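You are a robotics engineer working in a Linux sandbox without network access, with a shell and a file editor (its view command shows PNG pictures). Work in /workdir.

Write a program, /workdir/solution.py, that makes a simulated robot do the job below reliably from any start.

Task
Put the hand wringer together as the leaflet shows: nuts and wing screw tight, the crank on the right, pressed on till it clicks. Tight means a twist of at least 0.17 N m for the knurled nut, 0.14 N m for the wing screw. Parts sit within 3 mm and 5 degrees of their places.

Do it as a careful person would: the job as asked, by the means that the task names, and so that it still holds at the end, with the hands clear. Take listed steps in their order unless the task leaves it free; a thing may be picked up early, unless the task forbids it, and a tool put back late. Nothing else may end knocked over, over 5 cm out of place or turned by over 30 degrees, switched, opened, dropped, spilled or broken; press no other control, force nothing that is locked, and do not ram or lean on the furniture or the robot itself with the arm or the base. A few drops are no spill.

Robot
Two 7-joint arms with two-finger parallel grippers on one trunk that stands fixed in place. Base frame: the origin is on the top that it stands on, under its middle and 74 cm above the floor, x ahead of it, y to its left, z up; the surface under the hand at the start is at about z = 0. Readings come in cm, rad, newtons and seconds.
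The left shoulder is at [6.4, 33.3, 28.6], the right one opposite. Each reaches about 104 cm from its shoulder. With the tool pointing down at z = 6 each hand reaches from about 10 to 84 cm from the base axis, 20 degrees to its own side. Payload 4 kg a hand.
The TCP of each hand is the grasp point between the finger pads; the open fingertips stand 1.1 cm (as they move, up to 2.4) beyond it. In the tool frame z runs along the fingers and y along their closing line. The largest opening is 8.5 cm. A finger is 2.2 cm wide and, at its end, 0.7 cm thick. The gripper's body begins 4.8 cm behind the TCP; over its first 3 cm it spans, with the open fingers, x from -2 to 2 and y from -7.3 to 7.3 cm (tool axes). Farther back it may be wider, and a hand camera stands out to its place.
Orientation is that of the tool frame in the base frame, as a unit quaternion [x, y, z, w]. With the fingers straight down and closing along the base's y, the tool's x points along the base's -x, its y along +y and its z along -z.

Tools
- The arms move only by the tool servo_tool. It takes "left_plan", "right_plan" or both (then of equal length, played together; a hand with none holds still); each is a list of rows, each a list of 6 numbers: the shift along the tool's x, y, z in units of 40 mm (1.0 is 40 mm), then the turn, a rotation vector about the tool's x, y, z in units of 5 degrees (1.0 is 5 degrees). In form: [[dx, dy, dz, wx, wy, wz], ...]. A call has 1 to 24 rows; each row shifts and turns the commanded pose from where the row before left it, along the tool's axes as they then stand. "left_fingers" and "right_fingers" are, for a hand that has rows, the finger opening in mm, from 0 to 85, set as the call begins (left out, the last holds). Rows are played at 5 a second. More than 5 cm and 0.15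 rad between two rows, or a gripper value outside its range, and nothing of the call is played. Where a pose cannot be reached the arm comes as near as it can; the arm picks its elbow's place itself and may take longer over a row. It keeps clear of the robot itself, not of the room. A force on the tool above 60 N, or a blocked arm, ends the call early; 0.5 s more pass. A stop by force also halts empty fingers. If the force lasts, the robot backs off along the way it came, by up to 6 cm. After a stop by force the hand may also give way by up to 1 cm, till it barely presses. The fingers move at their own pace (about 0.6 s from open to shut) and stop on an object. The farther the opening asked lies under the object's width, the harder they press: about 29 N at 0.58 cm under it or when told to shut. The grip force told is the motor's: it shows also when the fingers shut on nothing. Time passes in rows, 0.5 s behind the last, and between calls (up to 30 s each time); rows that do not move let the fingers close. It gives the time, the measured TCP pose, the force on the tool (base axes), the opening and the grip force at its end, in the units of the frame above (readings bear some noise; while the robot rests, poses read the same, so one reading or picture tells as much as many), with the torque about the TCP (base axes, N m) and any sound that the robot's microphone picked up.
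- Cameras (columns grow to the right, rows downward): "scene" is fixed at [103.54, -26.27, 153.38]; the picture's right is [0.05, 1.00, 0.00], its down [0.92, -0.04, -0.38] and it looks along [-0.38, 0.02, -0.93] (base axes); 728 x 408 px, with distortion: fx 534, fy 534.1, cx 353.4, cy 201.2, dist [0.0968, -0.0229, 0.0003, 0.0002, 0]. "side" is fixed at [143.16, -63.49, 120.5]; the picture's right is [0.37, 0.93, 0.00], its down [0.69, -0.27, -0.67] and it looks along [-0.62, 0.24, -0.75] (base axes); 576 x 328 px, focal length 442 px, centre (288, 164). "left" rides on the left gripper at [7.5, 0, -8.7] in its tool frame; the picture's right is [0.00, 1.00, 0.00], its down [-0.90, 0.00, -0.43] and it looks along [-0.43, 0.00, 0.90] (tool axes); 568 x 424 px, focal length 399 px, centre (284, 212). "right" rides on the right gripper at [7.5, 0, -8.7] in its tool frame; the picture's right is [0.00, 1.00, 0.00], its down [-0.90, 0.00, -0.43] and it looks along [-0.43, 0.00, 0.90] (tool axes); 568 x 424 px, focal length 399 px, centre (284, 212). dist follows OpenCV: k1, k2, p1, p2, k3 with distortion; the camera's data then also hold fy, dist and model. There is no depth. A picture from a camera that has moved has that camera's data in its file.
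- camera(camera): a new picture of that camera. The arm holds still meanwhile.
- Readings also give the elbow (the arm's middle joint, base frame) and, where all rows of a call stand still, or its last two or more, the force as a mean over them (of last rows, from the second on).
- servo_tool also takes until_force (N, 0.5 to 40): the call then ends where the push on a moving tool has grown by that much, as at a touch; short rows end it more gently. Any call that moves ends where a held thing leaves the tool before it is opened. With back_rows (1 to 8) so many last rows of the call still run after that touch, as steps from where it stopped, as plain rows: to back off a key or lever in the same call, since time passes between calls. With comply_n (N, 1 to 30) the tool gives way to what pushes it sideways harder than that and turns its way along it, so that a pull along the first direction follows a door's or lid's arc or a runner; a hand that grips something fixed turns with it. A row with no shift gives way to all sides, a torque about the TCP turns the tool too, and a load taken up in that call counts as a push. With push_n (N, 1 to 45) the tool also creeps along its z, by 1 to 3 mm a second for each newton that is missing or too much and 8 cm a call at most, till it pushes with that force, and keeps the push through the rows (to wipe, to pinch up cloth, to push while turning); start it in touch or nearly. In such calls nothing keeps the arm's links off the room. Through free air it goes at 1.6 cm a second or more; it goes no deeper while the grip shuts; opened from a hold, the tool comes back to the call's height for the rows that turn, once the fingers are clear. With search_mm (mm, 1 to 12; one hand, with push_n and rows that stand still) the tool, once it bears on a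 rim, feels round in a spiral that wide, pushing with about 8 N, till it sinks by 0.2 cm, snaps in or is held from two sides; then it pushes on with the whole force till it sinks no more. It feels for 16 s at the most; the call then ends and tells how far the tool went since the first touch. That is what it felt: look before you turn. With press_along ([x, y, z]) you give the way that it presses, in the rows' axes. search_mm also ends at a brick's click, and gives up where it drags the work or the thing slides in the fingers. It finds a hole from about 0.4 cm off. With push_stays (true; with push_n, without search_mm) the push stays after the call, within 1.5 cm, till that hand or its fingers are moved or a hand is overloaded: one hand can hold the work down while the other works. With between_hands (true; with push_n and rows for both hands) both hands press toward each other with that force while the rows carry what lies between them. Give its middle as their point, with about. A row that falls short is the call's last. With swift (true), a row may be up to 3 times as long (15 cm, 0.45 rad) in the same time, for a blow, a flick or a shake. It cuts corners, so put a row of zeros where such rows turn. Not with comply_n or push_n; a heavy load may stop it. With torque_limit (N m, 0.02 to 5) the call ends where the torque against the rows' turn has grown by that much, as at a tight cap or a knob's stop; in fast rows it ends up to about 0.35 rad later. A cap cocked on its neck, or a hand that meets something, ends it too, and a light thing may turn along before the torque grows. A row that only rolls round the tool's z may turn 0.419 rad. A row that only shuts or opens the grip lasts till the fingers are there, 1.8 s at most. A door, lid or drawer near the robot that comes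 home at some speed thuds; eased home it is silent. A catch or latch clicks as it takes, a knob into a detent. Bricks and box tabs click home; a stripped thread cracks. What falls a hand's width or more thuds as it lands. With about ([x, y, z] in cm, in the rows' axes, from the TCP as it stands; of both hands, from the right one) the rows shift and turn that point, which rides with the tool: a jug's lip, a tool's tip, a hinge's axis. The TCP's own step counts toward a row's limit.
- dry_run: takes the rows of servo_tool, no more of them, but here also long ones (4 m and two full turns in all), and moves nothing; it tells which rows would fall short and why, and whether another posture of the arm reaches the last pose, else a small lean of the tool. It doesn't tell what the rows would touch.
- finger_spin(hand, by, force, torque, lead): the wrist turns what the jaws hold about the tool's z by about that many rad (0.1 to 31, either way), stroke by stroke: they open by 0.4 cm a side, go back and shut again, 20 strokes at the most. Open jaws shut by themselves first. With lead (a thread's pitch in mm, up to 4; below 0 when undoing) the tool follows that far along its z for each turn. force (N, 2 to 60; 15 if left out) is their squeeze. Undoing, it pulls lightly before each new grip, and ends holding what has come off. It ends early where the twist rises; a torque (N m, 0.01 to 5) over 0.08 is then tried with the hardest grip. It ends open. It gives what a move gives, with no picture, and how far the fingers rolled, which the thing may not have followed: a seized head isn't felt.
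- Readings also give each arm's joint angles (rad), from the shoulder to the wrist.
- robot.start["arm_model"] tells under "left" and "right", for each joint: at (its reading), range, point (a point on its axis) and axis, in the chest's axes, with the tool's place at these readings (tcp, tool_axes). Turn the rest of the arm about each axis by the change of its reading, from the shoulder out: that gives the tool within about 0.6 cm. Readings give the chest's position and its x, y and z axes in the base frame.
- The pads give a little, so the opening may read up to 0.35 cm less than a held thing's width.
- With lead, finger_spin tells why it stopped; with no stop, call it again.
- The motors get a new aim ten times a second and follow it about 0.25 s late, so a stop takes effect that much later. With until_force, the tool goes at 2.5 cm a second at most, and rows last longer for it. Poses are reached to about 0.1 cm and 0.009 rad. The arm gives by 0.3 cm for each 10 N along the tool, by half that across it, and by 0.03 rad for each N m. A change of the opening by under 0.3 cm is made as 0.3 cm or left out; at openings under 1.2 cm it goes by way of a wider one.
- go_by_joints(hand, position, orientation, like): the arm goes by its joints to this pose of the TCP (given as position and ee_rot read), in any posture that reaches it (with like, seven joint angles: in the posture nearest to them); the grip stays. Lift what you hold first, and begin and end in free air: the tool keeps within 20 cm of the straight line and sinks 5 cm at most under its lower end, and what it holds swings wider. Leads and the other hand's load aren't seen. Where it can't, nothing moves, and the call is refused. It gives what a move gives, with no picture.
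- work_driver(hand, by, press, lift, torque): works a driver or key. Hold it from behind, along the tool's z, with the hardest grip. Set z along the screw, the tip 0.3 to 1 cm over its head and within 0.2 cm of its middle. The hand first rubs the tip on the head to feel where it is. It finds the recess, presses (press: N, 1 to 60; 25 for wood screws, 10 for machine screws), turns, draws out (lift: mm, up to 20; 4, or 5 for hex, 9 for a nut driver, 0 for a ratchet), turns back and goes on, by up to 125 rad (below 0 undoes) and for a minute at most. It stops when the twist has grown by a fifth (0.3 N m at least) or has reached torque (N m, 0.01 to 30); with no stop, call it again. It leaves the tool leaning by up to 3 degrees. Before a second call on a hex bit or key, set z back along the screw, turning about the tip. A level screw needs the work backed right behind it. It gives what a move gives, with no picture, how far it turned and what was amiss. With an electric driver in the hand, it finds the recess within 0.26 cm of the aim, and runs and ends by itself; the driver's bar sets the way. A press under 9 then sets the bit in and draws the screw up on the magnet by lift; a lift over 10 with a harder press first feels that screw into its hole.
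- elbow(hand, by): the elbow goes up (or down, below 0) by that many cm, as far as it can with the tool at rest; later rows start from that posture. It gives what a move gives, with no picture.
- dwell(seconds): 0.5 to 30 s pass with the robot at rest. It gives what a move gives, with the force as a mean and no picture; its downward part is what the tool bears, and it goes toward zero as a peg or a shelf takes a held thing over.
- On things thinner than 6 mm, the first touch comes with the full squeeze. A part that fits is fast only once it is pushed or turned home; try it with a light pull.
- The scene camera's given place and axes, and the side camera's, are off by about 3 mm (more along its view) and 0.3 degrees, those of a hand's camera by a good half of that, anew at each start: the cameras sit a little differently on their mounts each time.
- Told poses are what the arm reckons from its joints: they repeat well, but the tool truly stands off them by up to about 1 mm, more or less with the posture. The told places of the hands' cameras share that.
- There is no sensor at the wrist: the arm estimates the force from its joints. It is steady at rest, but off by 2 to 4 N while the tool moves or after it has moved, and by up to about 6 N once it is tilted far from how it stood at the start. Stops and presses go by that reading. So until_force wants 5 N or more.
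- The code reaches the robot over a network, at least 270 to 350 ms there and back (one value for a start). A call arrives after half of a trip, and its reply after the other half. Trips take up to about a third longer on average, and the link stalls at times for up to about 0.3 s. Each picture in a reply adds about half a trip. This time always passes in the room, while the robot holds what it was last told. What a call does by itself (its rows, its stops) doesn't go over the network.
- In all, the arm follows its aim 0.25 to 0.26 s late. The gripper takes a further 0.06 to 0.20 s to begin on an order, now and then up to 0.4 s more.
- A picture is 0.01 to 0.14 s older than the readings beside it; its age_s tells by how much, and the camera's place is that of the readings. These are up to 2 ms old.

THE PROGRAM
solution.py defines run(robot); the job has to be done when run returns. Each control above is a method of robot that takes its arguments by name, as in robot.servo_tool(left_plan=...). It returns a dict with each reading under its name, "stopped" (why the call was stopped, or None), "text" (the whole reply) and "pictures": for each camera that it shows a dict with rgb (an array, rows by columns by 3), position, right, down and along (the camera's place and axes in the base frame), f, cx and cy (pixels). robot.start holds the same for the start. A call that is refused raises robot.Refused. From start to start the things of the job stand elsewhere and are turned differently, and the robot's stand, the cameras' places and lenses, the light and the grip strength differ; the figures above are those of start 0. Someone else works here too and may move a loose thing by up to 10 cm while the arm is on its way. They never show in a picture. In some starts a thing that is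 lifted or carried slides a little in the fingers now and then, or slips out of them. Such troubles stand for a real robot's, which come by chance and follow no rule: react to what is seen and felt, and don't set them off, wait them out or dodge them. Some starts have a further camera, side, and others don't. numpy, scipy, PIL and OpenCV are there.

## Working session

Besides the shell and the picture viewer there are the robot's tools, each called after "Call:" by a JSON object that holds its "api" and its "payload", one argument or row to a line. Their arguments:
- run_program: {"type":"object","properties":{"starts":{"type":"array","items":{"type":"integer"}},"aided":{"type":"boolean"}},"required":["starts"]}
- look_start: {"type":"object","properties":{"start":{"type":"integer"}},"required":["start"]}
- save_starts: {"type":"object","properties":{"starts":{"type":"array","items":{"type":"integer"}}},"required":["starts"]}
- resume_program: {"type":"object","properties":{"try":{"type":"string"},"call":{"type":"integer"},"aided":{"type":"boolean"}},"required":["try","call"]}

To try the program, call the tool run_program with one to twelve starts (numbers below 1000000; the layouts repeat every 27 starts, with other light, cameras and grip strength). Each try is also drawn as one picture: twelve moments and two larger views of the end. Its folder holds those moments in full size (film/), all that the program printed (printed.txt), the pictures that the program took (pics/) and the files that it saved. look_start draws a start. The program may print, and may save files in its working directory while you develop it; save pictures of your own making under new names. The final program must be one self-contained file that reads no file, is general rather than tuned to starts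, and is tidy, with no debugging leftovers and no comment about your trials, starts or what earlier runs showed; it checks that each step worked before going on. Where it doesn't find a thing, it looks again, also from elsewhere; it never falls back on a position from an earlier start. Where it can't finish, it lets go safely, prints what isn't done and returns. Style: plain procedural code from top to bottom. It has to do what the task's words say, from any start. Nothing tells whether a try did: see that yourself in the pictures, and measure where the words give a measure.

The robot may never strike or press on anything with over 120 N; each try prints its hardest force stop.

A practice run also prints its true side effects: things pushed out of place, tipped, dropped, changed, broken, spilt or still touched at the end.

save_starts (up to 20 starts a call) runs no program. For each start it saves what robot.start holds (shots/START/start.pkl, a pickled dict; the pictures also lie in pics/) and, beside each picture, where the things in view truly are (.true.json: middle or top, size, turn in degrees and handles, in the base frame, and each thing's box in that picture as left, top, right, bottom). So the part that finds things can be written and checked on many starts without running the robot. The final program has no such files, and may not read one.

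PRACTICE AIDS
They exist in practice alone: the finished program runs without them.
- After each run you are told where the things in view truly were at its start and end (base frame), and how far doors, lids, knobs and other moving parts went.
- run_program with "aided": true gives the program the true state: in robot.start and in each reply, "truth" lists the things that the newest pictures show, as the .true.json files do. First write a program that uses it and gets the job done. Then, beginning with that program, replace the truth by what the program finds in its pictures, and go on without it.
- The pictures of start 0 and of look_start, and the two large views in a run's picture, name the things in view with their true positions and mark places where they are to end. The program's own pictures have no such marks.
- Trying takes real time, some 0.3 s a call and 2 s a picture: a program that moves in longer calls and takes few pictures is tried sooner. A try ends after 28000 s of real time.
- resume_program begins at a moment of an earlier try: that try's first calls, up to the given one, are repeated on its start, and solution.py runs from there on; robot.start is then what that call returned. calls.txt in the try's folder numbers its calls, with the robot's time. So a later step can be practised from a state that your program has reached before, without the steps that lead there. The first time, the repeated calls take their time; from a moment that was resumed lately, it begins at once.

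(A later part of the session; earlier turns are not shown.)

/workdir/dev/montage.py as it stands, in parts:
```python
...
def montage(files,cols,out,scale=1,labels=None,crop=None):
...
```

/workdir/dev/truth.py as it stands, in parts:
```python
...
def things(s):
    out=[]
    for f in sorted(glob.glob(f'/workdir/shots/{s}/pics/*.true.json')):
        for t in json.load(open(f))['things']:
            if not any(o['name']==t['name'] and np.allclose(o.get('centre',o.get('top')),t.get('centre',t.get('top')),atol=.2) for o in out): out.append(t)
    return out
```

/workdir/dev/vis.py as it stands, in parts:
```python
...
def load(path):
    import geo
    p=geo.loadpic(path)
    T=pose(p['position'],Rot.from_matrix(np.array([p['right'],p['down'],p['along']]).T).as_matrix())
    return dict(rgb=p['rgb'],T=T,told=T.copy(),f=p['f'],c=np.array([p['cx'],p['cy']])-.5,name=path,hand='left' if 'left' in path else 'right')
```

```bash
cd /workdir/dev; cat kin.py lib.py geo.py truth.py montage.py; cat ../solution.py
```

```text
import numpy as np
from scipy.spatial.transform import Rotation as Rot
def rot(a,t):
    K=np.array([[0,-a[2],a[1]],[a[2],0,-a[0]],[-a[1],a[0],0]])
    return np.eye(3)+np.sin(t)*K+(1-np.cos(t))*K@K
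class Arm:
    def __init__(s,start,h):
        m=start['arm_model'][h]; c=np.array([0,0,28.58])
        s.at=np.array(m['at']);s.rng=np.array(m['range']);s.pt=np.array(m['point'])+c
        s.ax=np.array(m['axis']);s.ax/=np.linalg.norm(s.ax,axis=1)[:,None]
        s.tcp=np.array(m['tcp'])+c; s.R=Rot.from_matrix(np.array(m['tool_axes']).T).as_matrix()
    def fk(s,q):
        R=np.eye(3);t=np.zeros(3);P=[];A=[]
        for i in range(7):
            P.append(R@s.pt[i]+t);A.append(R@s.ax[i])
            Q=rot(s.ax[i],q[i]-s.at[i]); t=t+R@(s.pt[i]-Q@s.pt[i]);R=R@Q
        return R@s.tcp+t,R@s.R,np.array(P),np.array(A)
    def ik(s,p,R,q,it=60,pull=0.0,qn=None):
        q=np.array(q,float)
        for k in range(it):
            p0,R0,P,A=s.fk(q)
            e=np.r_[(p-p0)/30,Rot.from_matrix(R@R0.T).as_rotvec()]
            J=np.r_[np.cross(A,p0-P).T/30,A.T]
            Ji=J.T@np.linalg.inv(J@J.T+1e-4*np.eye(6))
            d=Ji@e
            if pull: d+=(np.eye(7)-Ji@J)@(pull*((0 if qn is None else qn)-q))
            n=np.abs(d).max()
            if n>.3:d*=.3/n
            q=np.clip(q+d,s.rng[:,0]+.03,s.rng[:,1]-.03)
            if np.abs(e).max()<1e-4 and n<1e-3:break
        return q,np.abs(e).max()<2e-3
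import numpy as np, os, sys
from scipy.spatial.transform import Rotation as Rot
from kin import *
np.set_printoptions(precision=2,suppress=True,linewidth=170)
S={}
def init(robot):
    S['robot']=robot;S['r']=robot.start
    import pickle
    st=robot.start if 'arm_model' in robot.start else pickle.load(open('/workdir/shots/0/start.pkl','rb'))
    S['arm']={h:Arm(st,h) for h in('left','right')}
def pose(h):
    r=S['r']; return np.array(r[h+'_position'],float), Rot.from_quat(r[h+'_ee_rot']).as_matrix()
def joints(h): return np.array(S['r'][h+'_joint angles'])
def rows_to(p0,R0,p1,R1,step=4.0,turn=0.14):
    w=Rot.from_matrix(R0.T@R1).as_rotvec()
    n=int(max(1,np.ceil(np.linalg.norm(p1-p0)/step),np.ceil(np.linalg.norm(w)/turn)))
    rows=[];R=R0
    for i in range(n):
        rows.append([float(x) for x in list(R.T@(p1-p0)/n/4)+list(np.degrees(w/n)/5)]); R=R@Rot.from_rotvec(w/n).as_matrix()
    return rows
def extra(r):
    keys=('clock','left_','right_','chest')
    return ' | '.join(l for l in r['text'].split('\n') if not l.startswith(keys))
def move(h,p,R=None,step=4.0,fingers=None,**kw):
    p0,R0=pose(h);p=np.array(p,float)
    if R is None:R=R0
    rows=rows_to(p0,R0,p,R,step)
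    if fingers is not None: kw[h+'_fingers']=fingers
    for i in range(0,len(rows),24):
        S['r']=S['robot'].servo_tool(**{h+'_plan':rows[i:i+24]},**kw)
        if S['r']['stopped']: break
    r=S['r']
    print('move',h,p,'err',pose(h)[0]-p,np.degrees(Rot.from_matrix(pose(h)[1]@R.T).as_rotvec()),'F',r[h+'_ft_force'],'w',r[h+'_width'],r[h+'_finger_force'],'q',joints(h),r['stopped'],extra(r))
    return r
def jump(h,p,R,like=None):
    kw={} if like is None else {'like':[float(x) for x in like]}
    S['r']=S['robot'].go_by_joints(hand=h,position=[float(x) for x in p],orientation=[float(x) for x in Rot.from_matrix(R).as_quat()],**kw)
    print('jump',h,np.array(p),'err',pose(h)[0]-p,joints(h),S['r']['stopped'],extra(S['r']))
def snap(c):
    r=S['robot'].camera(camera=c);return r['pictures'][c]
CP=np.array([7.5,0,-8.7]); CR=np.array([[0,1,0],[-0.9026,0,-0.4304],[-0.4304,0,0.9026]])
def campose(pos,along,down):
    along=along/np.linalg.norm(along); down=down-along*(down@along); down=down/np.linalg.norm(down)
    W=np.array([np.cross(down,along),down,along])
    R=Rot.from_matrix(W.T@CR).as_matrix()
    return pos-R@CP,R
def down(yaw):
    # tool x (camera side) points along yaw (deg), z straight down
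    c,s=np.cos(np.radians(yaw)),np.sin(np.radians(yaw))
    return np.array([[c,s,0],[s,-c,0],[0,0,-1.]])
import numpy as np,cv2,json,pickle
def loadpic(path):
    d=json.load(open(path.replace('.png','.json')))
    d={k:(np.array(v,float) if isinstance(v,list) else v) for k,v in d.items()}
    d['rgb']=cv2.imread(path)[:,:,::-1].copy()
    return d
def KD(p):
    K=np.array([[p['f'],0,p['cx']],[0,p.get('fy',p['f']),p['cy']],[0,0,1.]])
    return K,np.array(p.get('dist',np.zeros(5)),float)
def axes(p): return np.array([p['right'],p['down'],p['along']])
def ray(p,uv):
    K,D=KD(p)
    n=cv2.undistortPoints(np.array(uv,float).reshape(-1,1,2),K,D).reshape(-1,2)
    d=np.c_[n,np.ones(len(n))]@axes(p)
    return d/np.linalg.norm(d,axis=1)[:,None]
def proj(p,P):
    K,D=KD(p)
    c=(np.array(P,float).reshape(-1,3)-p['position'])@axes(p).T
    return cv2.projectPoints(c,np.zeros(3),np.zeros(3),K,D)[0].reshape(-1,2)
def onplane(p,uv,z):
    d=ray(p,uv);t=(z-p['position'][2])/d[:,2]
    return p['position']+d*t[:,None]
def tri(obs):
    A=np.zeros((3,3));b=np.zeros(3)
    for p,uv in obs:
        d=ray(p,uv)[0];M=np.eye(3)-np.outer(d,d);A+=M;b+=M@p['position']
    X=np.linalg.solve(A,b)
    return X,[float(np.linalg.norm(proj(p,X)[0]-uv)) for p,uv in obs]
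import json,glob,numpy as np,pickle
def things(s):
    out=[]
    for f in sorted(glob.glob(f'/workdir/shots/{s}/pics/*.true.json')):
        for t in json.load(open(f))['things']:
            if not any(o['name']==t['name'] and np.allclose(o.get('centre',o.get('top')),t.get('centre',t.get('top')),atol=.2) for o in out): out.append(t)
    return out
import cv2,numpy as np,sys
def montage(files,cols,out,scale=1,labels=None,crop=None):
    ims=[]
    for i,f in enumerate(files):
        im=cv2.imread(f) if isinstance(f,str) else f.copy()
        if crop: im=im[crop[1]:crop[3],crop[0]:crop[2]]
        im=cv2.resize(im,None,fx=scale,fy=scale,interpolation=cv2.INTER_CUBIC if scale>1 else cv2.INTER_AREA)
        if labels: cv2.putText(im,str(labels[i]),(5,20),0,0.6,(0,255,255),2)
        ims.append(im)
    h=max(i.shape[0] for i in ims);w=max(i.shape[1] for i in ims)
    rows=(len(ims)+cols-1)//cols
    M=np.zeros((rows*h,cols*w,3),np.uint8)
    for i,im in enumerate(ims):
        r,c=divmod(i,cols);M[r*h:r*h+im.shape[0],c*w:c*w+im.shape[1]]=im
    cv2.imwrite(out,M)
import sys; sys.path.insert(0,'/workdir/dev')
from lib import *
def grip(h,w):
    S['r']=S['robot'].servo_tool(**{h+'_plan':[[0]*6]*3,h+'_fingers':w});print(S['r'][h+'_width'],S['r'][h+'_finger_force'],S['r']['clock'])
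def run(robot):
    sys.stdout=open('log.txt','w')
    init(robot)
    move('left',[35,25,40])
    jump('right',[58,-16,40],down(90),[.3,.6,0,1.4,0,1.2,-1])
    move('right',[58,-12,22],down(90))
    p,R=campose(np.array([58,20,29.]),np.array([0,-1,0.]),np.array([1,0,0.]))
    q,ok=S['arm']['left'].ik(p,R,[0,.5,0,1.5,0,1.2,0],200,.03)
    jump('left',p,R,q)
    snap('left');grip('right',52);snap('left');grip('right',20);snap('left')
    move('right',[58,-12,22],down(0));snap('left');grip('right',85)
    move('right',[58,-12,10],down(0));snap('left')
    move('right',[58,-12,10],down(90));snap('left')
    for i in range(3):
        S['r']=robot.servo_tool(right_plan=[[0]*6]);print(pose('right')[0],snap('right')['position'])
    for i in range(5):
        S['r']=robot.servo_tool(right_plan=[[.01,0,0,0,0,0]]);print(pose('right')[0],snap('right')['position'])
    for i in range(3):
        S['r']=robot.servo_tool(right_plan=[[0,0,-1,0,0,0]]*3);print(pose('right')[0],snap('right')['position'])
        S['r']=robot.servo_tool(right_plan=[[0,0,1,0,0,0]]*3);print(pose('right')[0],snap('right')['position'])
        S['r']=robot.servo_tool(right_plan=[[0]*6]*3);print(pose('right')[0],snap('right')['position'])
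    print(S['r']['text'],S['r'].keys())
    sys.stdout.flush()
```

```bash
cd /workdir; cat dev/fitfing.py dev/fitgeo.py; ls v runs runs/005_start0/pics runs/004_start0/pics; python -c "
import pickle;s=pickle.load(open('shots/0/start.pkl','rb'));print(s.keys());print(s['text']);print(s['arm_model']);print({k:v for k,v in s['pictures']['scene'].items() if k!='rgb'});print({k:v for k,v in s['pictures']['left'].items() if k!='rgb'})"
```

```text
import sys; sys.path.insert(0,'/workdir/dev')
from fitgeo import *
import pickle
def pad(p):
    x,y,t,z0,z1,r=p
    a=np.radians([0,22.5,45,67.5,90])
    pr=[(x,z0)]+list(zip(x-r+r*np.cos(a),z1-r+r*np.sin(a)))
    return mirrored([np.array([[s*(u-k),yy,w] for u,w in pr for s in(1,-1) for yy in ys]) for k,ys in((.01,(4.265,y)),(0,(y,y+t)))],'y')
views=[]
for s in range(27):
    d=pickle.load(open(f'shots/{s}/start.pkl','rb'))
    for h in('left','right'):
        q=d['pictures'][h]
        T=pose(q['position'],Rot.from_matrix(np.array([q['right'],q['down'],q['along']]).T).as_matrix())
        tool=pose(d[h+'_position'],Rot.from_quat(d[h+'_ee_rot']).as_matrix())
        views.append(dict(rgb=q['rgb'],f=q['f'],c=np.array([q['cx'],q['cy']])-.5,M=inv(tool)@T,w=d[h+'_width'],x=np.zeros(6)))
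M=np.array([np.r_[(inv(MOUNT)@v['M'])[:3,3],np.degrees(Rot.from_matrix((inv(MOUNT)@v['M'])[:3,:3]).as_rotvec())] for v in views])
print('told mount',M.mean(0),M.std(0),set(v['w'] for v in views))
p=np.array([1.11,4.39,.5,-2.65,1.1,.6])
for v in views: v['M']=MOUNT@shift(0,.01,-.03)
for it,reach in enumerate((14,12,10,8,6,4,3,2,2,2,2)):
    sh=shape(pad(p),spacing=.12);A=[];b=[]
    for i,v in enumerate(views):
        v['T']=v['M']@twist(v['x']);I=np.eye(4)
        idx=visible(v,sh,I)
        Q=sh['P'][idx];idx=idx[((np.abs(Q[:,1])<4.27)&(Q[:,2]>-2.4)&((Q[:,0]<.8)))|((np.abs(Q[:,1])>4.27)&(Q[:,0]>.95))]
        uv,n=normals(v,sh,I,idx);d,w=find_edges(v,uv,n,reach);w=w/np.sqrt(1+(d/(reach/3))**2)
        def f(p,x):
            Vv=np.concatenate(pad(p));t=sh['t'][idx];X=Vv[sh['ia'][idx]]*(1-t)+Vv[sh['ib'][idx]]*t
            return (project(dict(v,T=v['M']@twist(x)),X)*n).sum(1)
        f0=f(p,v['x']);J=np.zeros((len(idx),6+6*len(views)))
        for k in range(6):
            e=np.eye(6)[k]*1e-4;J[:,k]=(f(p+e,v['x'])-f0)/1e-4;J[:,6+6*i+k]=(f(p,v['x']+e)-f0)/1e-4
        A.append((J*w[:,None]).T@(J*w[:,None]));b.append(J.T@(w*w*d));v['res']=np.median(np.abs(d[w>0]))
    pr=np.r_[np.ones(6)*(1 if it>1 else 1e6),np.tile(1/np.array([.17,.17,.25,.003,.003,.003])**2*4,len(views))]
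    x0=np.r_[np.zeros(6),np.concatenate([v['x'] for v in views])]
    dx=np.linalg.solve(sum(A)+np.diag(pr),sum(b)-pr*x0)
    p=p+dx[:6]
    for i,v in enumerate(views):v['x']=v['x']+dx[6+6*i:12+6*i]
    X=np.array([v['x'] for v in views])*[1,1,1,57.3,57.3,57.3]
    print(reach,p.round(3),X.mean(0),X.std(0),np.median([v['res'] for v in views]),max(v['res'] for v in views))
print(X[:2]);np.set_printoptions(precision=3);print(p)
for v in views: v['T']=v['M']@twist(v['x'])
montage([overlay(v,[(shape(pad(p),spacing=.12),np.eye(4))],3)[780:,:500] for v in views[:4]],4,'v/a.png')
import sys,glob,pickle,os; sys.path.insert(0,'/workdir/dev')
from models import *
from montage import montage
from scipy.optimize import least_squares
np.set_printoptions(precision=2,suppress=True,linewidth=170)
FMASK=shape(mirrored([box((-1.3,1.3),(4.1,5.6),(-3,1.3)),box((-2.2,2.2),(4.1,7.5),(-6,-1.8))],'y'))
def verts(kind,p):
    s,h=G[kind][0](p);return np.concatenate(s+[rod([(r,z)],x,y,12) for x,y,z,r in h])
def fit(views,objs,cal,fixed=(),reaches=(8,5,3,2,2),dims=True,calib=True):
    """objs: [kind,T,dofs]"""
    kinds=sorted({o[0] for o in objs})
    for reach in reaches:
        sh={k:shape(*G[k][0](G[k][1]),spacing=.4 if k=='frame' else .2) for k in kinds}
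        M=[]
        for v in views:
            v['T']=v['told']@twist(cal[v['hand']]);tool=v['told']@inv(MOUNT)
            for j,(k,T,_) in enumerate(objs):
                if k=='fingers':
                    if v is not [w for w in views if w['hand']==v['hand']][0]: continue
                    T=tool;oth=[]
                else: oth=[(FMASK,tool)]+[(sh[o[0]],o[1]) for i,o in enumerate(objs) if i!=j and o[0]!='fingers']
                idx=visible(v,sh[k],T,oth)
                if len(idx)<5: continue
                uv,n=normals(v,sh[k],T,idx);d,w=find_edges(v,uv,n,reach)
                M.append((v,j,idx,uv+d[:,None]*n,n,w))
        names=[(k,n) for k in kinds for n in G[k][1] if dims and (k,n) not in fixed and k not in fixed]
        hands=sorted({v['hand'] for v in views}) if calib else []
        def unpack(x):
            P={k:dict(G[k][1]) for k in kinds};i=0
            for k,n in names:P[k][n]+=x[i];i+=1
            Ts=[]
            for k,T,dof in objs:
                t=np.zeros(6);t[list(dof)]=x[i:i+len(dof)];i+=len(dof);t[3:]*=.1;Ts.append(T@twist(t))
            C=dict(cal)
            for h in hands:C[h]=cal[h]+x[i:i+6]*[1,1,1,.02,.02,.02];i+=6
            return P,Ts,C
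        def res(x):
            P,Ts,C=unpack(x);V={k:verts(k,P[k]) for k in kinds};out=[]
            for v,j,idx,tg,n,w in M:
                k=objs[j][0];s=sh[k];t=s['t'][idx];X=V[k][s['ia'][idx]]*(1-t)+V[k][s['ib'][idx]]*t
                T=v['told']@inv(MOUNT) if k=='fingers' else Ts[j]
                uv=project(dict(v,T=v['told']@twist(C[v['hand']])),apply(T,X))
                out.append(((uv-tg)*n).sum(1)*w)
            return np.concatenate(out+[x*3])
        n=len(names)+sum(len(o[2]) for o in objs)+6*len(hands)
        r=least_squares(res,np.zeros(n),loss='soft_l1',f_scale=max(.4,reach/6),max_nfev=6)
        P,Ts,C=unpack(r.x)
        for k in kinds:G[k][1].update(P[k])
        for o,T in zip(objs,Ts):o[1]=T
        cal.update(C)
        print(reach,len(r.fun),np.median(np.abs(r.fun)).round(2))
    for v in views: v['T']=v['told']@twist(cal[v['hand']])
    for k in kinds:print(k,' '.join(f'{n}={x:.2f}' for n,x in G[k][1].items()))
    for k,T,_ in objs:print(k,T[:3,3],Rot.from_matrix(T[:3,:3]).as_euler('xyz',degrees=True))
    print({h:np.r_[c[:3],np.degrees(c[3:])] for h,c in cal.items()})
def show(views,objs,out,cols=3,scale=1.2):
    items=[(shape(*G[k][0](G[k][1]),spacing=.3),T) for k,T,_ in objs if k!='fingers']
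    montage([overlay(v,items,scale,[(FMASK,v['told']@inv(MOUNT))]) for v in views],cols,out)
def save(objs,cal): pickle.dump(({k:v[1] for k,v in G.items()},objs,cal),open('/workdir/dev/geo.pkl','wb'))
def restore():
    P,objs,cal=pickle.load(open('/workdir/dev/geo.pkl','rb'))
    for k in P:G[k][1].update(P[k])
    return objs,cal
V={int(os.path.basename(f)[:3]):load(f) for f in glob.glob('/workdir/runs/005_start0/pics/*.png') if ('left' in f or 'right' in f) and '000' not in f}
runs:
003_start0
004_start0
005_start0
006_start0
007_start0

runs/004_start0/pics:
000_left.json
000_left.png
000_right.json
000_right.png
000_scene.json
000_scene.png
000_side.json
000_side.png
004_right.json
004_right.png
006_right.json
006_right.png
008_right.json
008_right.png
011_right.json
011_right.png
013_right.json
013_right.png
015_right.json
015_right.png
018_right.json
018_right.png
020_right.json
020_right.png
022_right.json
022_right.png
025_right.json
025_right.png

runs/005_start0/pics:
000_left.json
000_left.png
000_right.json
000_right.png
000_scene.json
000_scene.png
000_side.json
000_side.png
004_left.json
004_left.png
008_left.json
008_left.png
013_left.json
013_left.png
018_left.json
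018_left.png
023_left.json
023_left.png
027_left.json
027_left.png
030_left.json
030_left.png
035_left.json
035_left.png
040_left.json
040_left.png
045_left.json
045_left.png
050_left.json
050_left.png
057_left.json
057_left.png
061_left.json
061_left.png
063_left.json
063_left.png
067_scene.json
067_scene.png
070_right.json
070_right.png
075_right.json
075_right.png
080_right.json
080_right.png
084_right.json
084_right.png
089_right.json
089_right.png
094_right.json
094_right.png
099_right.json
099_right.png
104_right.json
104_right.png
108_right.json
108_right.png
113_right.json
113_right.png
118_right.json
118_right.png
122_right.json
122_right.png
127_right.json
127_right.png

v:
a.png
b.png
c.png
d.png
m0.png
m1.png
m2.png
dict_keys(['stopped', 'text', 'clock', 'left_position', 'left_ee_rot', 'left_ft_force', 'left_moment', 'left_width', 'left_finger_force', 'left_joint angles', 'left_elbow', 'right_position', 'right_ee_rot', 'right_ft_force', 'right_moment', 'right_width', 'right_finger_force', 'right_joint angles', 'right_elbow', 'chest position', 'chest axes', 'pictures', 'arm_model'])
clock: 0.0
left_position: [37.04, -6.7, 41.11]
left_ee_rot: [-0.001, 1.0, 0.0, 0.0]
left_ft_force: [0.0, 0.0, 0.0]
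left_moment: [0.0, 0.0, 0.0]
left_width: 8.53
left_finger_force: 0.0
left_joint angles: [0.946, 0.483, 0.086, 0.888, -0.04, 1.772, 2.262]
left_elbow: [17.9, 17.41, 65.81]
right_position: [42.41, -46.24, 38.07]
right_ee_rot: [0.0, 1.0, -0.001, 0.0]
right_ft_force: [0.0, 0.0, 0.0]
right_moment: [0.0, 0.0, 0.0]
right_width: 8.53
right_finger_force: 0.0
right_joint angles: [0.518, 0.272, 1.175, 1.456, -0.25, 1.576, -2.501]
right_elbow: [16.79, -27.91, 68.9]
chest position: [0.01, 0.01, 28.58]
chest axes: [[1.0, 0.0002, 0.0], [-0.0002, 1.0, 0.0], [0.0, 0.0, 1.0]]
{'left': {'at': [0.94632, 0.48293, 0.08517, 0.88837, -0.03962, 1.77186, 2.26125], 'range': [[-3.05433, 3.05433], [-2.19911, 2.19911], [-3.05433, 3.05433], [0.03491, 2.53073], [-3.05433, 3.05433], [-2.04204, 2.04204], [-3.05433, 3.05433]], 'point': [[6.0, 33.0, -12.83], [6.44, 33.31, 0.0], [12.67, 25.76, 18.63], [17.89, 17.42, 37.24], [30.43, 1.28, 41.37], [37.04, -6.72, 43.48], [37.03, -6.72, 26.74]], 'axis': [[0.0, 0.0, -1.0], [0.8113, 0.5846, 0.0], [0.2715, -0.3768, 0.8856], [0.7643, 0.6436, 0.0395], [0.6251, -0.7546, 0.1994], [0.77, 0.6381, 0.0007], [0.0003, 0.0007, -1.0]], 'slides': [False, False, False, False, False, False, False], 'tcp': [37.04, -6.71, 12.53], 'tool_axes': [[-1.0, -0.0016, -0.0003], [-0.0016, 1.0, 0.0007], [0.0003, 0.0007, -1.0]]}, 'right': {'at': [0.51836, 0.27262, 1.17478, 1.45613, -0.25011, 1.57621, -2.50053], 'range': [[-3.05433, 3.05433], [-2.19911, 2.19911], [-3.05433, 3.05433], [0.03491, 2.53073], [-3.05433, 3.05433], [-2.04204, 2.04204], [-3.05433, 3.05433]], 'point': [[6.0, -33.0, -12.83], [6.27, -33.47, 0.0], [11.5, -31.21, 20.26], [16.8, -27.91, 40.37], [33.87, -39.88, 40.35], [42.37, -46.2, 40.43], [42.39, -46.21, 23.68]], 'axis': [[0.0, 0.0, 1.0], [-0.4955, 0.8686, 0.0], [-0.2339,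 -0.1334, -0.9631], [0.5806, 0.7753, -0.2485], [-0.8015, 0.598, -0.007], [0.598, 0.8015, -0.001], [-0.0006, 0.0017, 1.0]], 'slides': [False, False, False, False, False, False, False], 'tcp': [42.4, -46.24, 9.48], 'tool_axes': [[-1.0, -0.0001, -0.0006], [-0.0001, 1.0, -0.0017], [0.0006, -0.0017, -1.0]]}}
{'position': array([103.54, -26.27, 153.38]), 'right': array([0.0471, 0.9989, 0.    ]), 'down': array([ 0.9245, -0.0436, -0.3786]), 'along': array([-0.3782,  0.0178, -0.9256]), 'f': 534.0, 'cx': 353.4, 'cy': 201.2, 'fy': 534.1, 'dist': array([ 0.0968, -0.0229,  0.0003,  0.0002,  0.    ]), 'model': 'radial', 'age_s': 0.105}
{'position': array([29.56, -6.71, 49.84]), 'right': array([-0.0024,  1.    , -0.0013]), 'down': array([0.9026, 0.0027, 0.4304]), 'along': array([ 4.304e-01, -1.000e-04, -9.026e-01]), 'f': 398.9, 'cx': 284.0, 'cy': 212.0, 'age_s': 0.025}
```

View /workdir/start0/pics/000_scene.png

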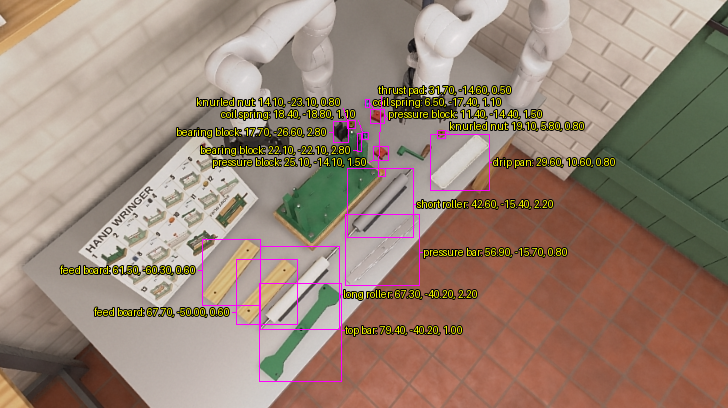

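```bash
cd /workdir; python -c "
import sys;sys.path.insert(0,'dev')
from montage import *
import glob
f=sorted(glob.glob('runs/005_start0/pics/*_left.png'))[1:]
montage(f[:12],4,'v/a.png',.85,[x[-12:] for x in f])
f=sorted(glob.glob('runs/005_start0/pics/*_right.png'))[1:]
montage(f[:12],4,'v/b.png',.85,[x[-13:] for x in f])
f=sorted(glob.glob('runs/004_start0/pics/*_right.png'))[1:]
montage(f[:9],3,'v/c.png',1,[x[-13:] for x in f])
"
```

```text
(no output)
```

View /workdir/v/a.png

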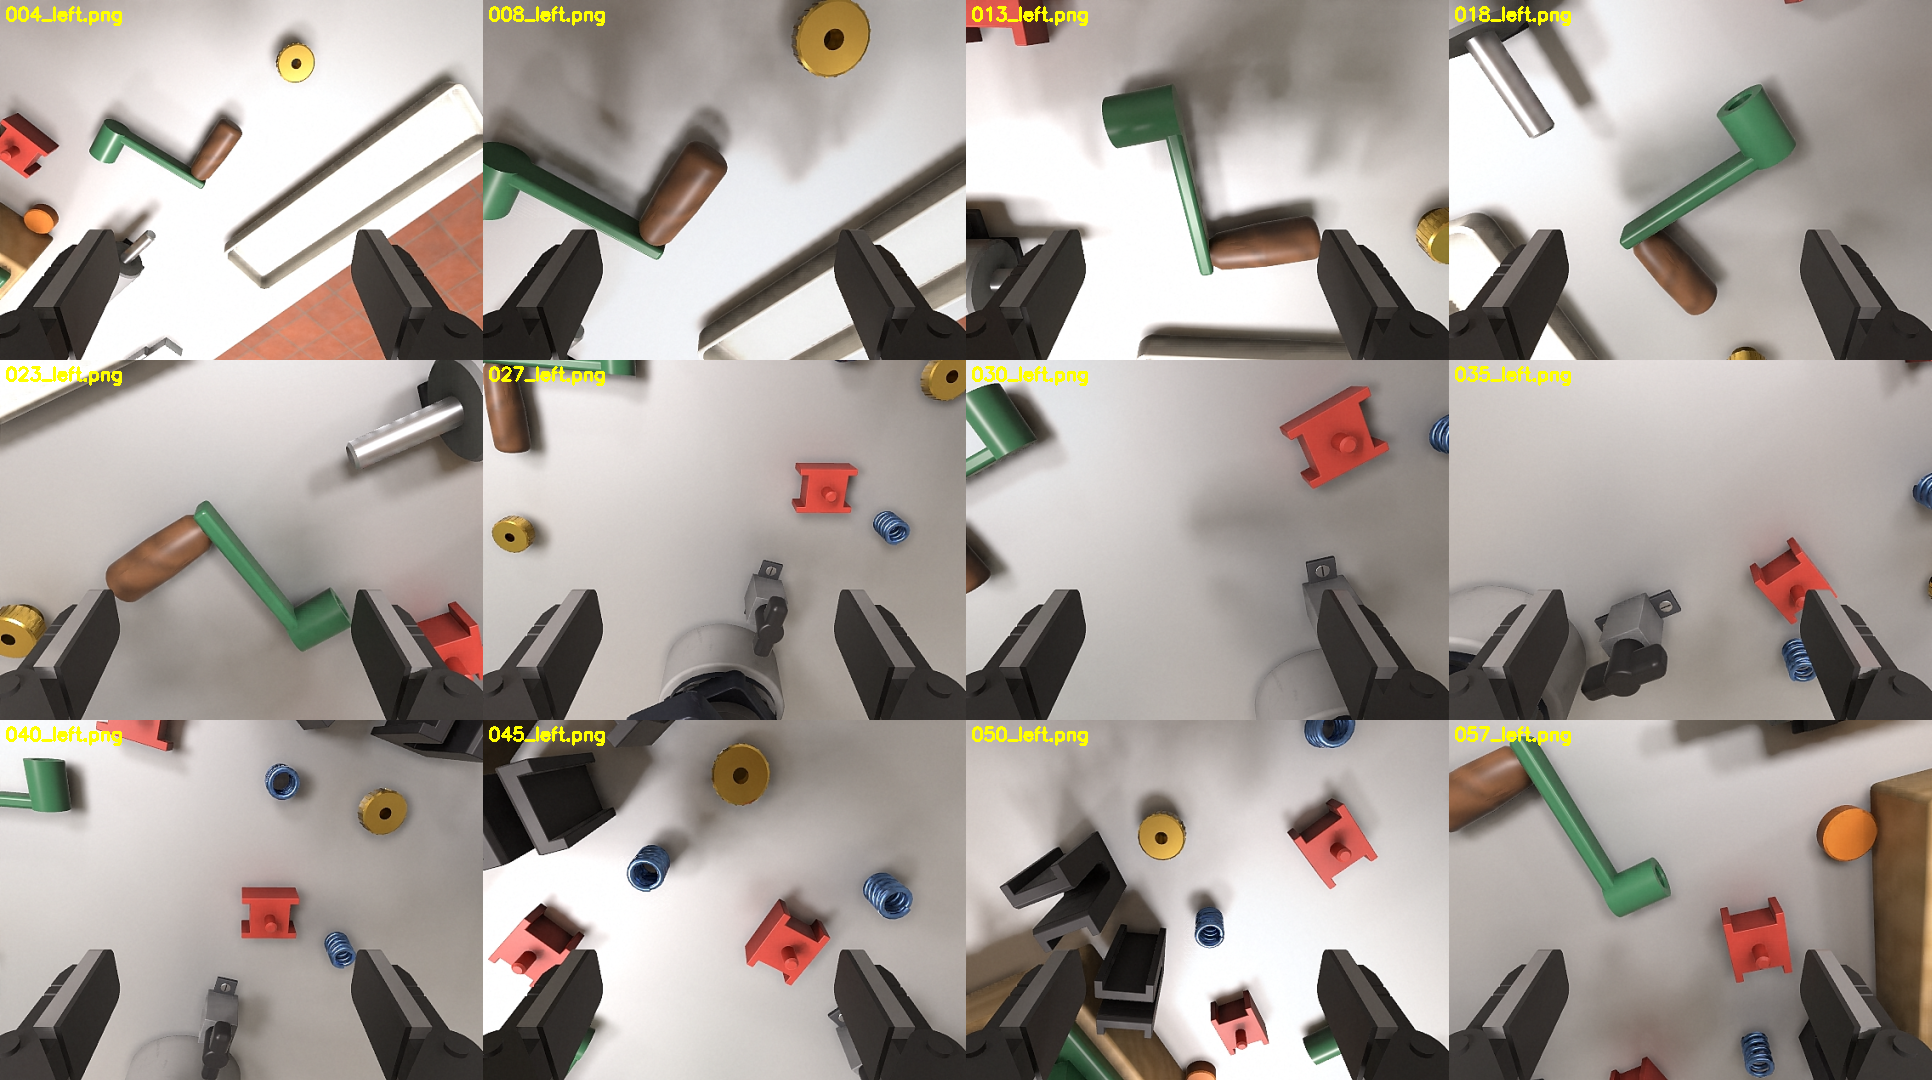

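View /workdir/v/b.png

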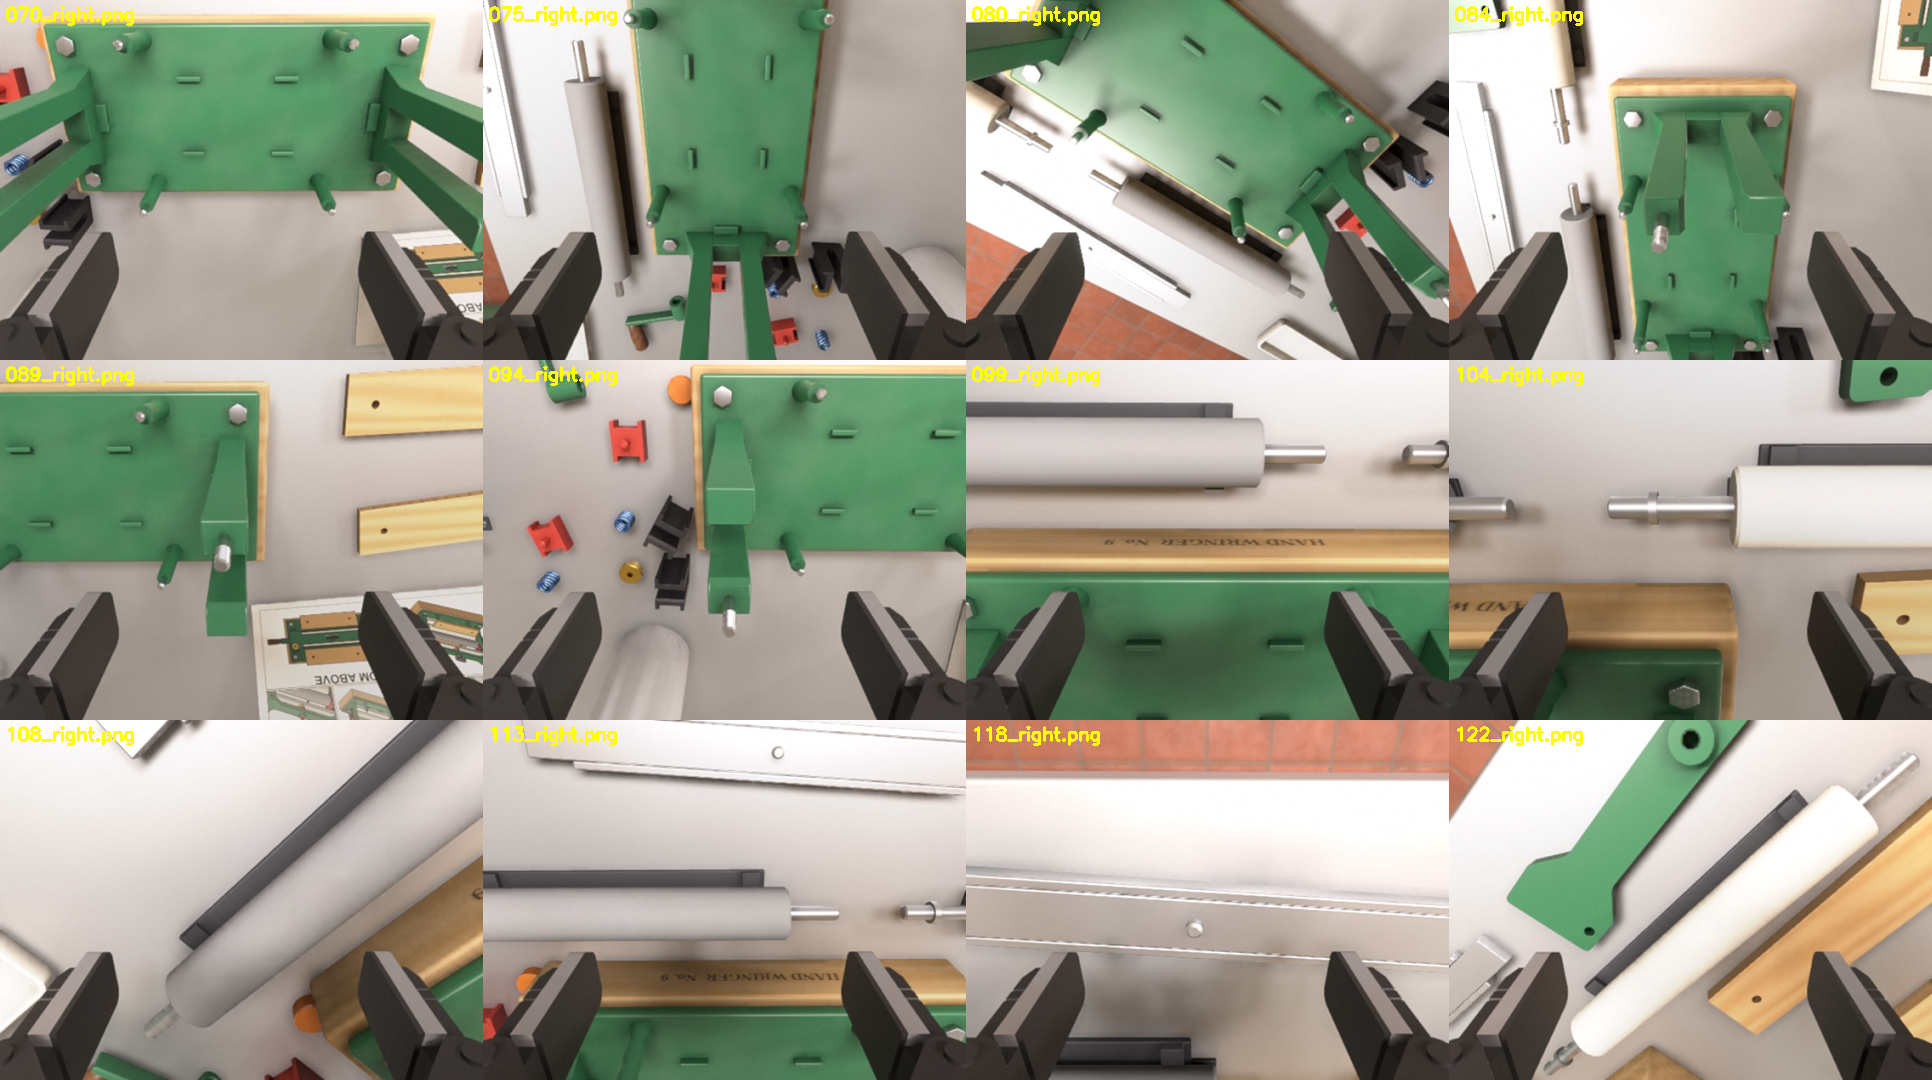

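View /workdir/v/c.png

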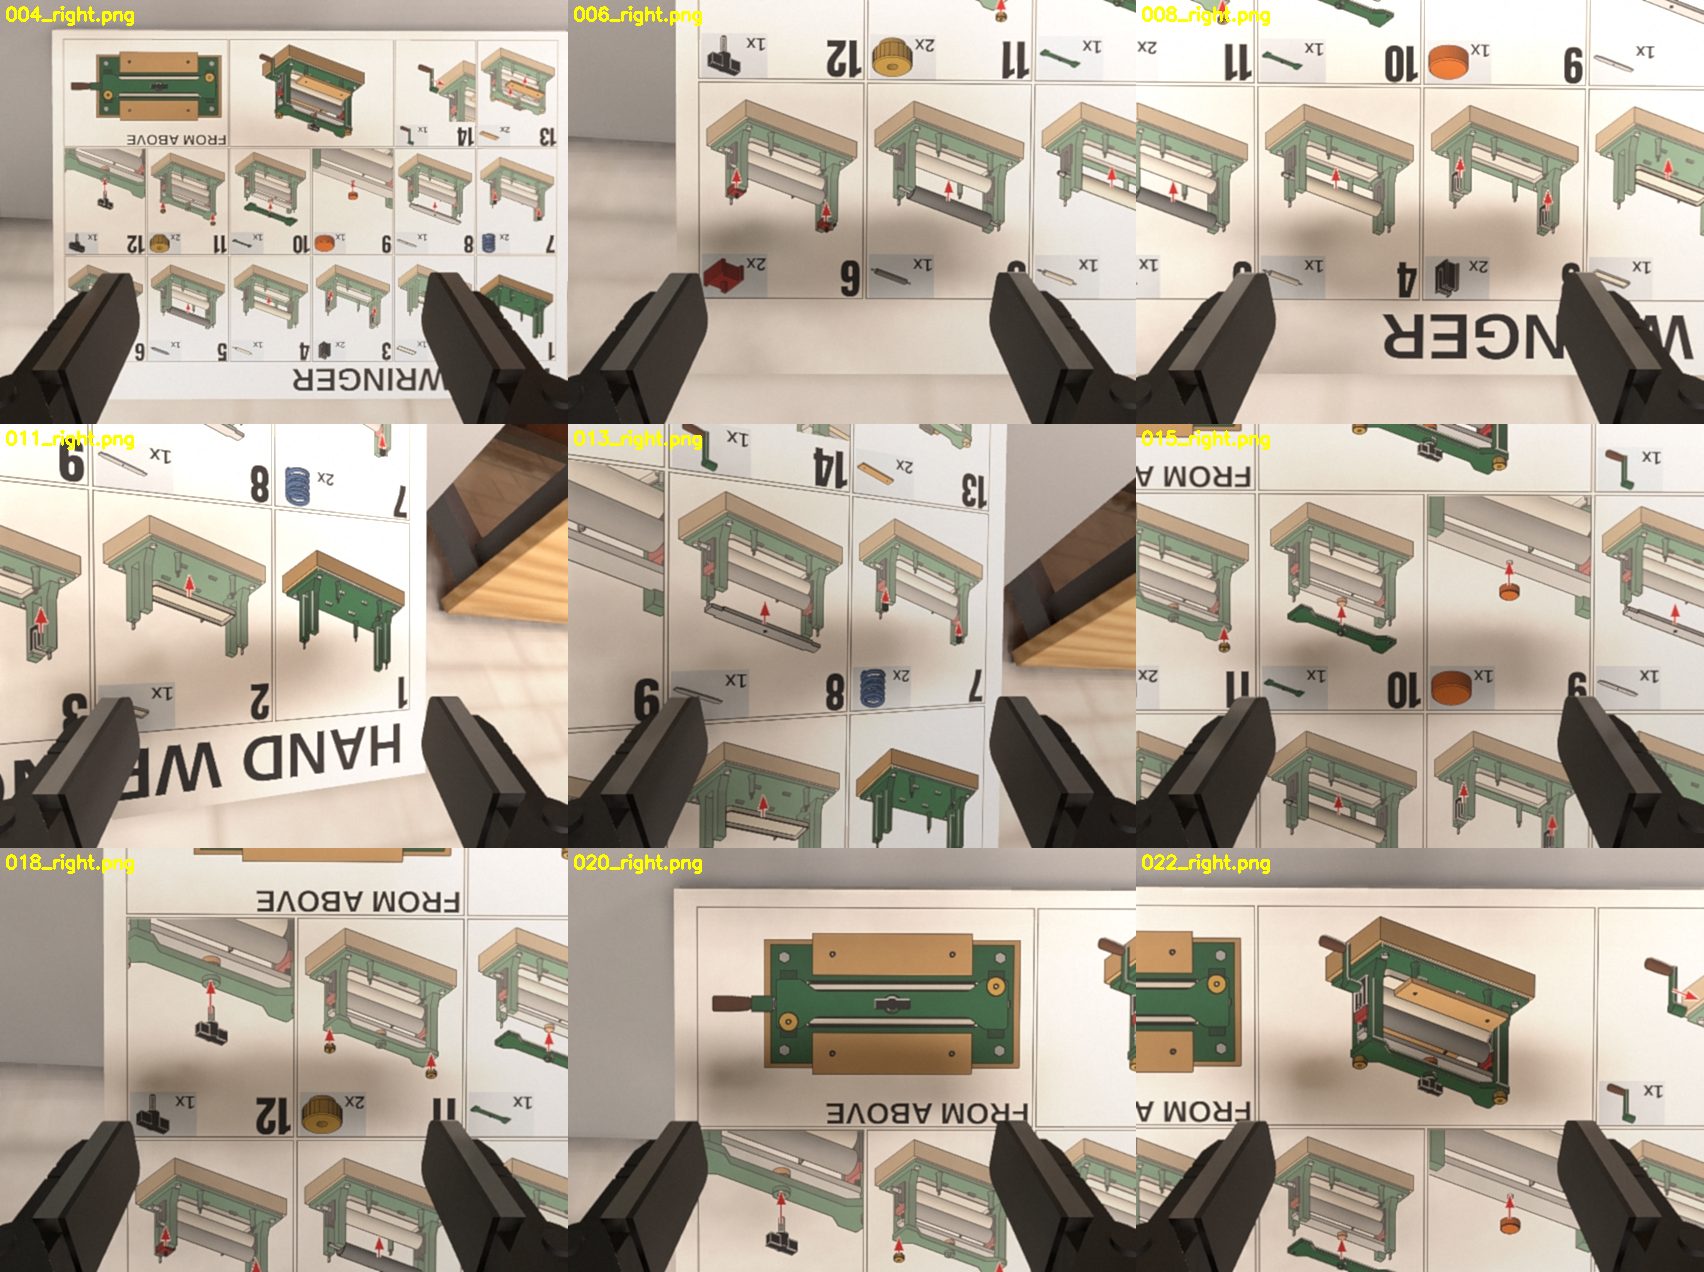

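```bash
cd /workdir; python -c "
import sys;sys.path.insert(0,'dev')
from montage import *
import cv2
def c(f,x0,y0,x1,y1): return cv2.resize(cv2.imread('runs/004_start0/pics/'+f)[y0:y1,x0:x1][::-1,::-1],(600,600),interpolation=cv2.INTER_CUBIC)
montage([c('013_right.png',90,50,300,260),c('006_right.png',110,90,320,300),c('015_right.png',280,60,480,260),c('022_right.png',140,50,410,320),c('025_right.png',150,50,420,320),c('018_right.png',115,60,315,260)],3,'v/a.png')
"; python - <<'E'
import sys;sys.path.insert(0,'/workdir/dev')
from truth import *
for t in things(0): print(t)
E
```

```text
{'name': 'drip pan', 'centre': [29.6, 10.6, 0.8], 'size': [22.0, 5.8, 1.6], 'yaw': 131.0, 'tilt': 0, 'foot_top_z': [0.0, 1.6], 'box': [346, 0, 507, 107]}
{'name': 'bearing block', 'centre': [22.1, -22.1, 2.8], 'size': [2.9, 3.6, 5.6], 'yaw': 104.0, 'tilt': 0, 'foot_top_z': [0.0, 5.7]}
{'name': 'bearing block', 'centre': [17.7, -26.6, 2.8], 'size': [2.9, 3.6, 5.6], 'yaw': 131.0, 'tilt': 0, 'foot_top_z': [0.0, 5.7]}
{'name': 'long roller', 'centre': [67.3, -40.2, 2.2], 'size': [3.6, 3.6, 31.6], 'yaw': -135.0, 'tilt': 90, 'foot_top_z': [0.4, 4.0], 'box': [2, 235, 122, 361]}
{'name': 'short roller', 'centre': [42.6, -15.4, 2.2], 'size': [3.6, 3.6, 29.6], 'yaw': -135.0, 'tilt': 90, 'foot_top_z': [0.4, 4.0], 'box': [136, 45, 301, 219]}
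{'name': 'pressure block', 'centre': [25.1, -14.1, 1.5], 'size': [2.9, 3.6, 3.0], 'yaw': 134.0, 'tilt': 0, 'foot_top_z': [0.0, 3.0]}
{'name': 'pressure block', 'centre': [11.4, -14.4, 1.5], 'size': [2.9, 3.6, 3.0], 'yaw': 150.0, 'tilt': 0, 'foot_top_z': [0.0, 3.0]}
{'name': 'coil spring', 'centre': [18.4, -18.8, 1.1], 'size': [1.8, 1.7, 2.2], 'yaw': 100.0, 'tilt': 0, 'foot_top_z': [0.0, 2.2]}
{'name': 'coil spring', 'centre': [6.5, -17.4, 1.1], 'size': [1.8, 1.7, 2.2], 'yaw': 159.0, 'tilt': 0, 'foot_top_z': [0.0, 2.2]}
{'name': 'pressure bar', 'centre': [56.9, -15.7, 0.8], 'size': [29.0, 3.4, 1.5], 'yaw': 131.0, 'tilt': 0, 'foot_top_z': [0.0, 1.5], 'box': [145, 165, 303, 297]}
{'name': 'thrust pad', 'centre': [31.7, -14.6, 0.5], 'size': [2.4, 2.3, 1.0], 'yaw': 167.0, 'tilt': 0, 'foot_top_z': [0.0, 1.0], 'box': [202, 31, 224, 55]}
{'name': 'top bar', 'centre': [79.4, -40.2, 1.0], 'size': [29.0, 6.2, 2.0], 'yaw': 140.0, 'tilt': 0, 'foot_top_z': [0.0, 2.0]}
{'name': 'feed board', 'centre': [67.7, -50.0, 0.6], 'size': [20.0, 5.2, 1.1], 'yaw': 138.0, 'tilt': 0, 'foot_top_z': [0.0, 1.1], 'box': [0, 244, 48, 326]}
{'name': 'feed board', 'centre': [61.5, -60.3, 0.6], 'size': [20.0, 5.2, 1.1], 'yaw': 144.0, 'tilt': 0, 'foot_top_z': [0.0, 1.1]}
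{'name': 'knurled nut', 'centre': [14.1, -23.1, 0.8], 'size': [2.5, 2.5, 1.6], 'yaw': 156.0, 'tilt': 0, 'foot_top_z': [0.0, 1.6]}
{'name': 'knurled nut', 'centre': [19.1, 5.8, 0.8], 'size': [2.5, 2.5, 1.6], 'yaw': 148.0, 'tilt': 0, 'foot_top_z': [0.0, 1.6]}
```

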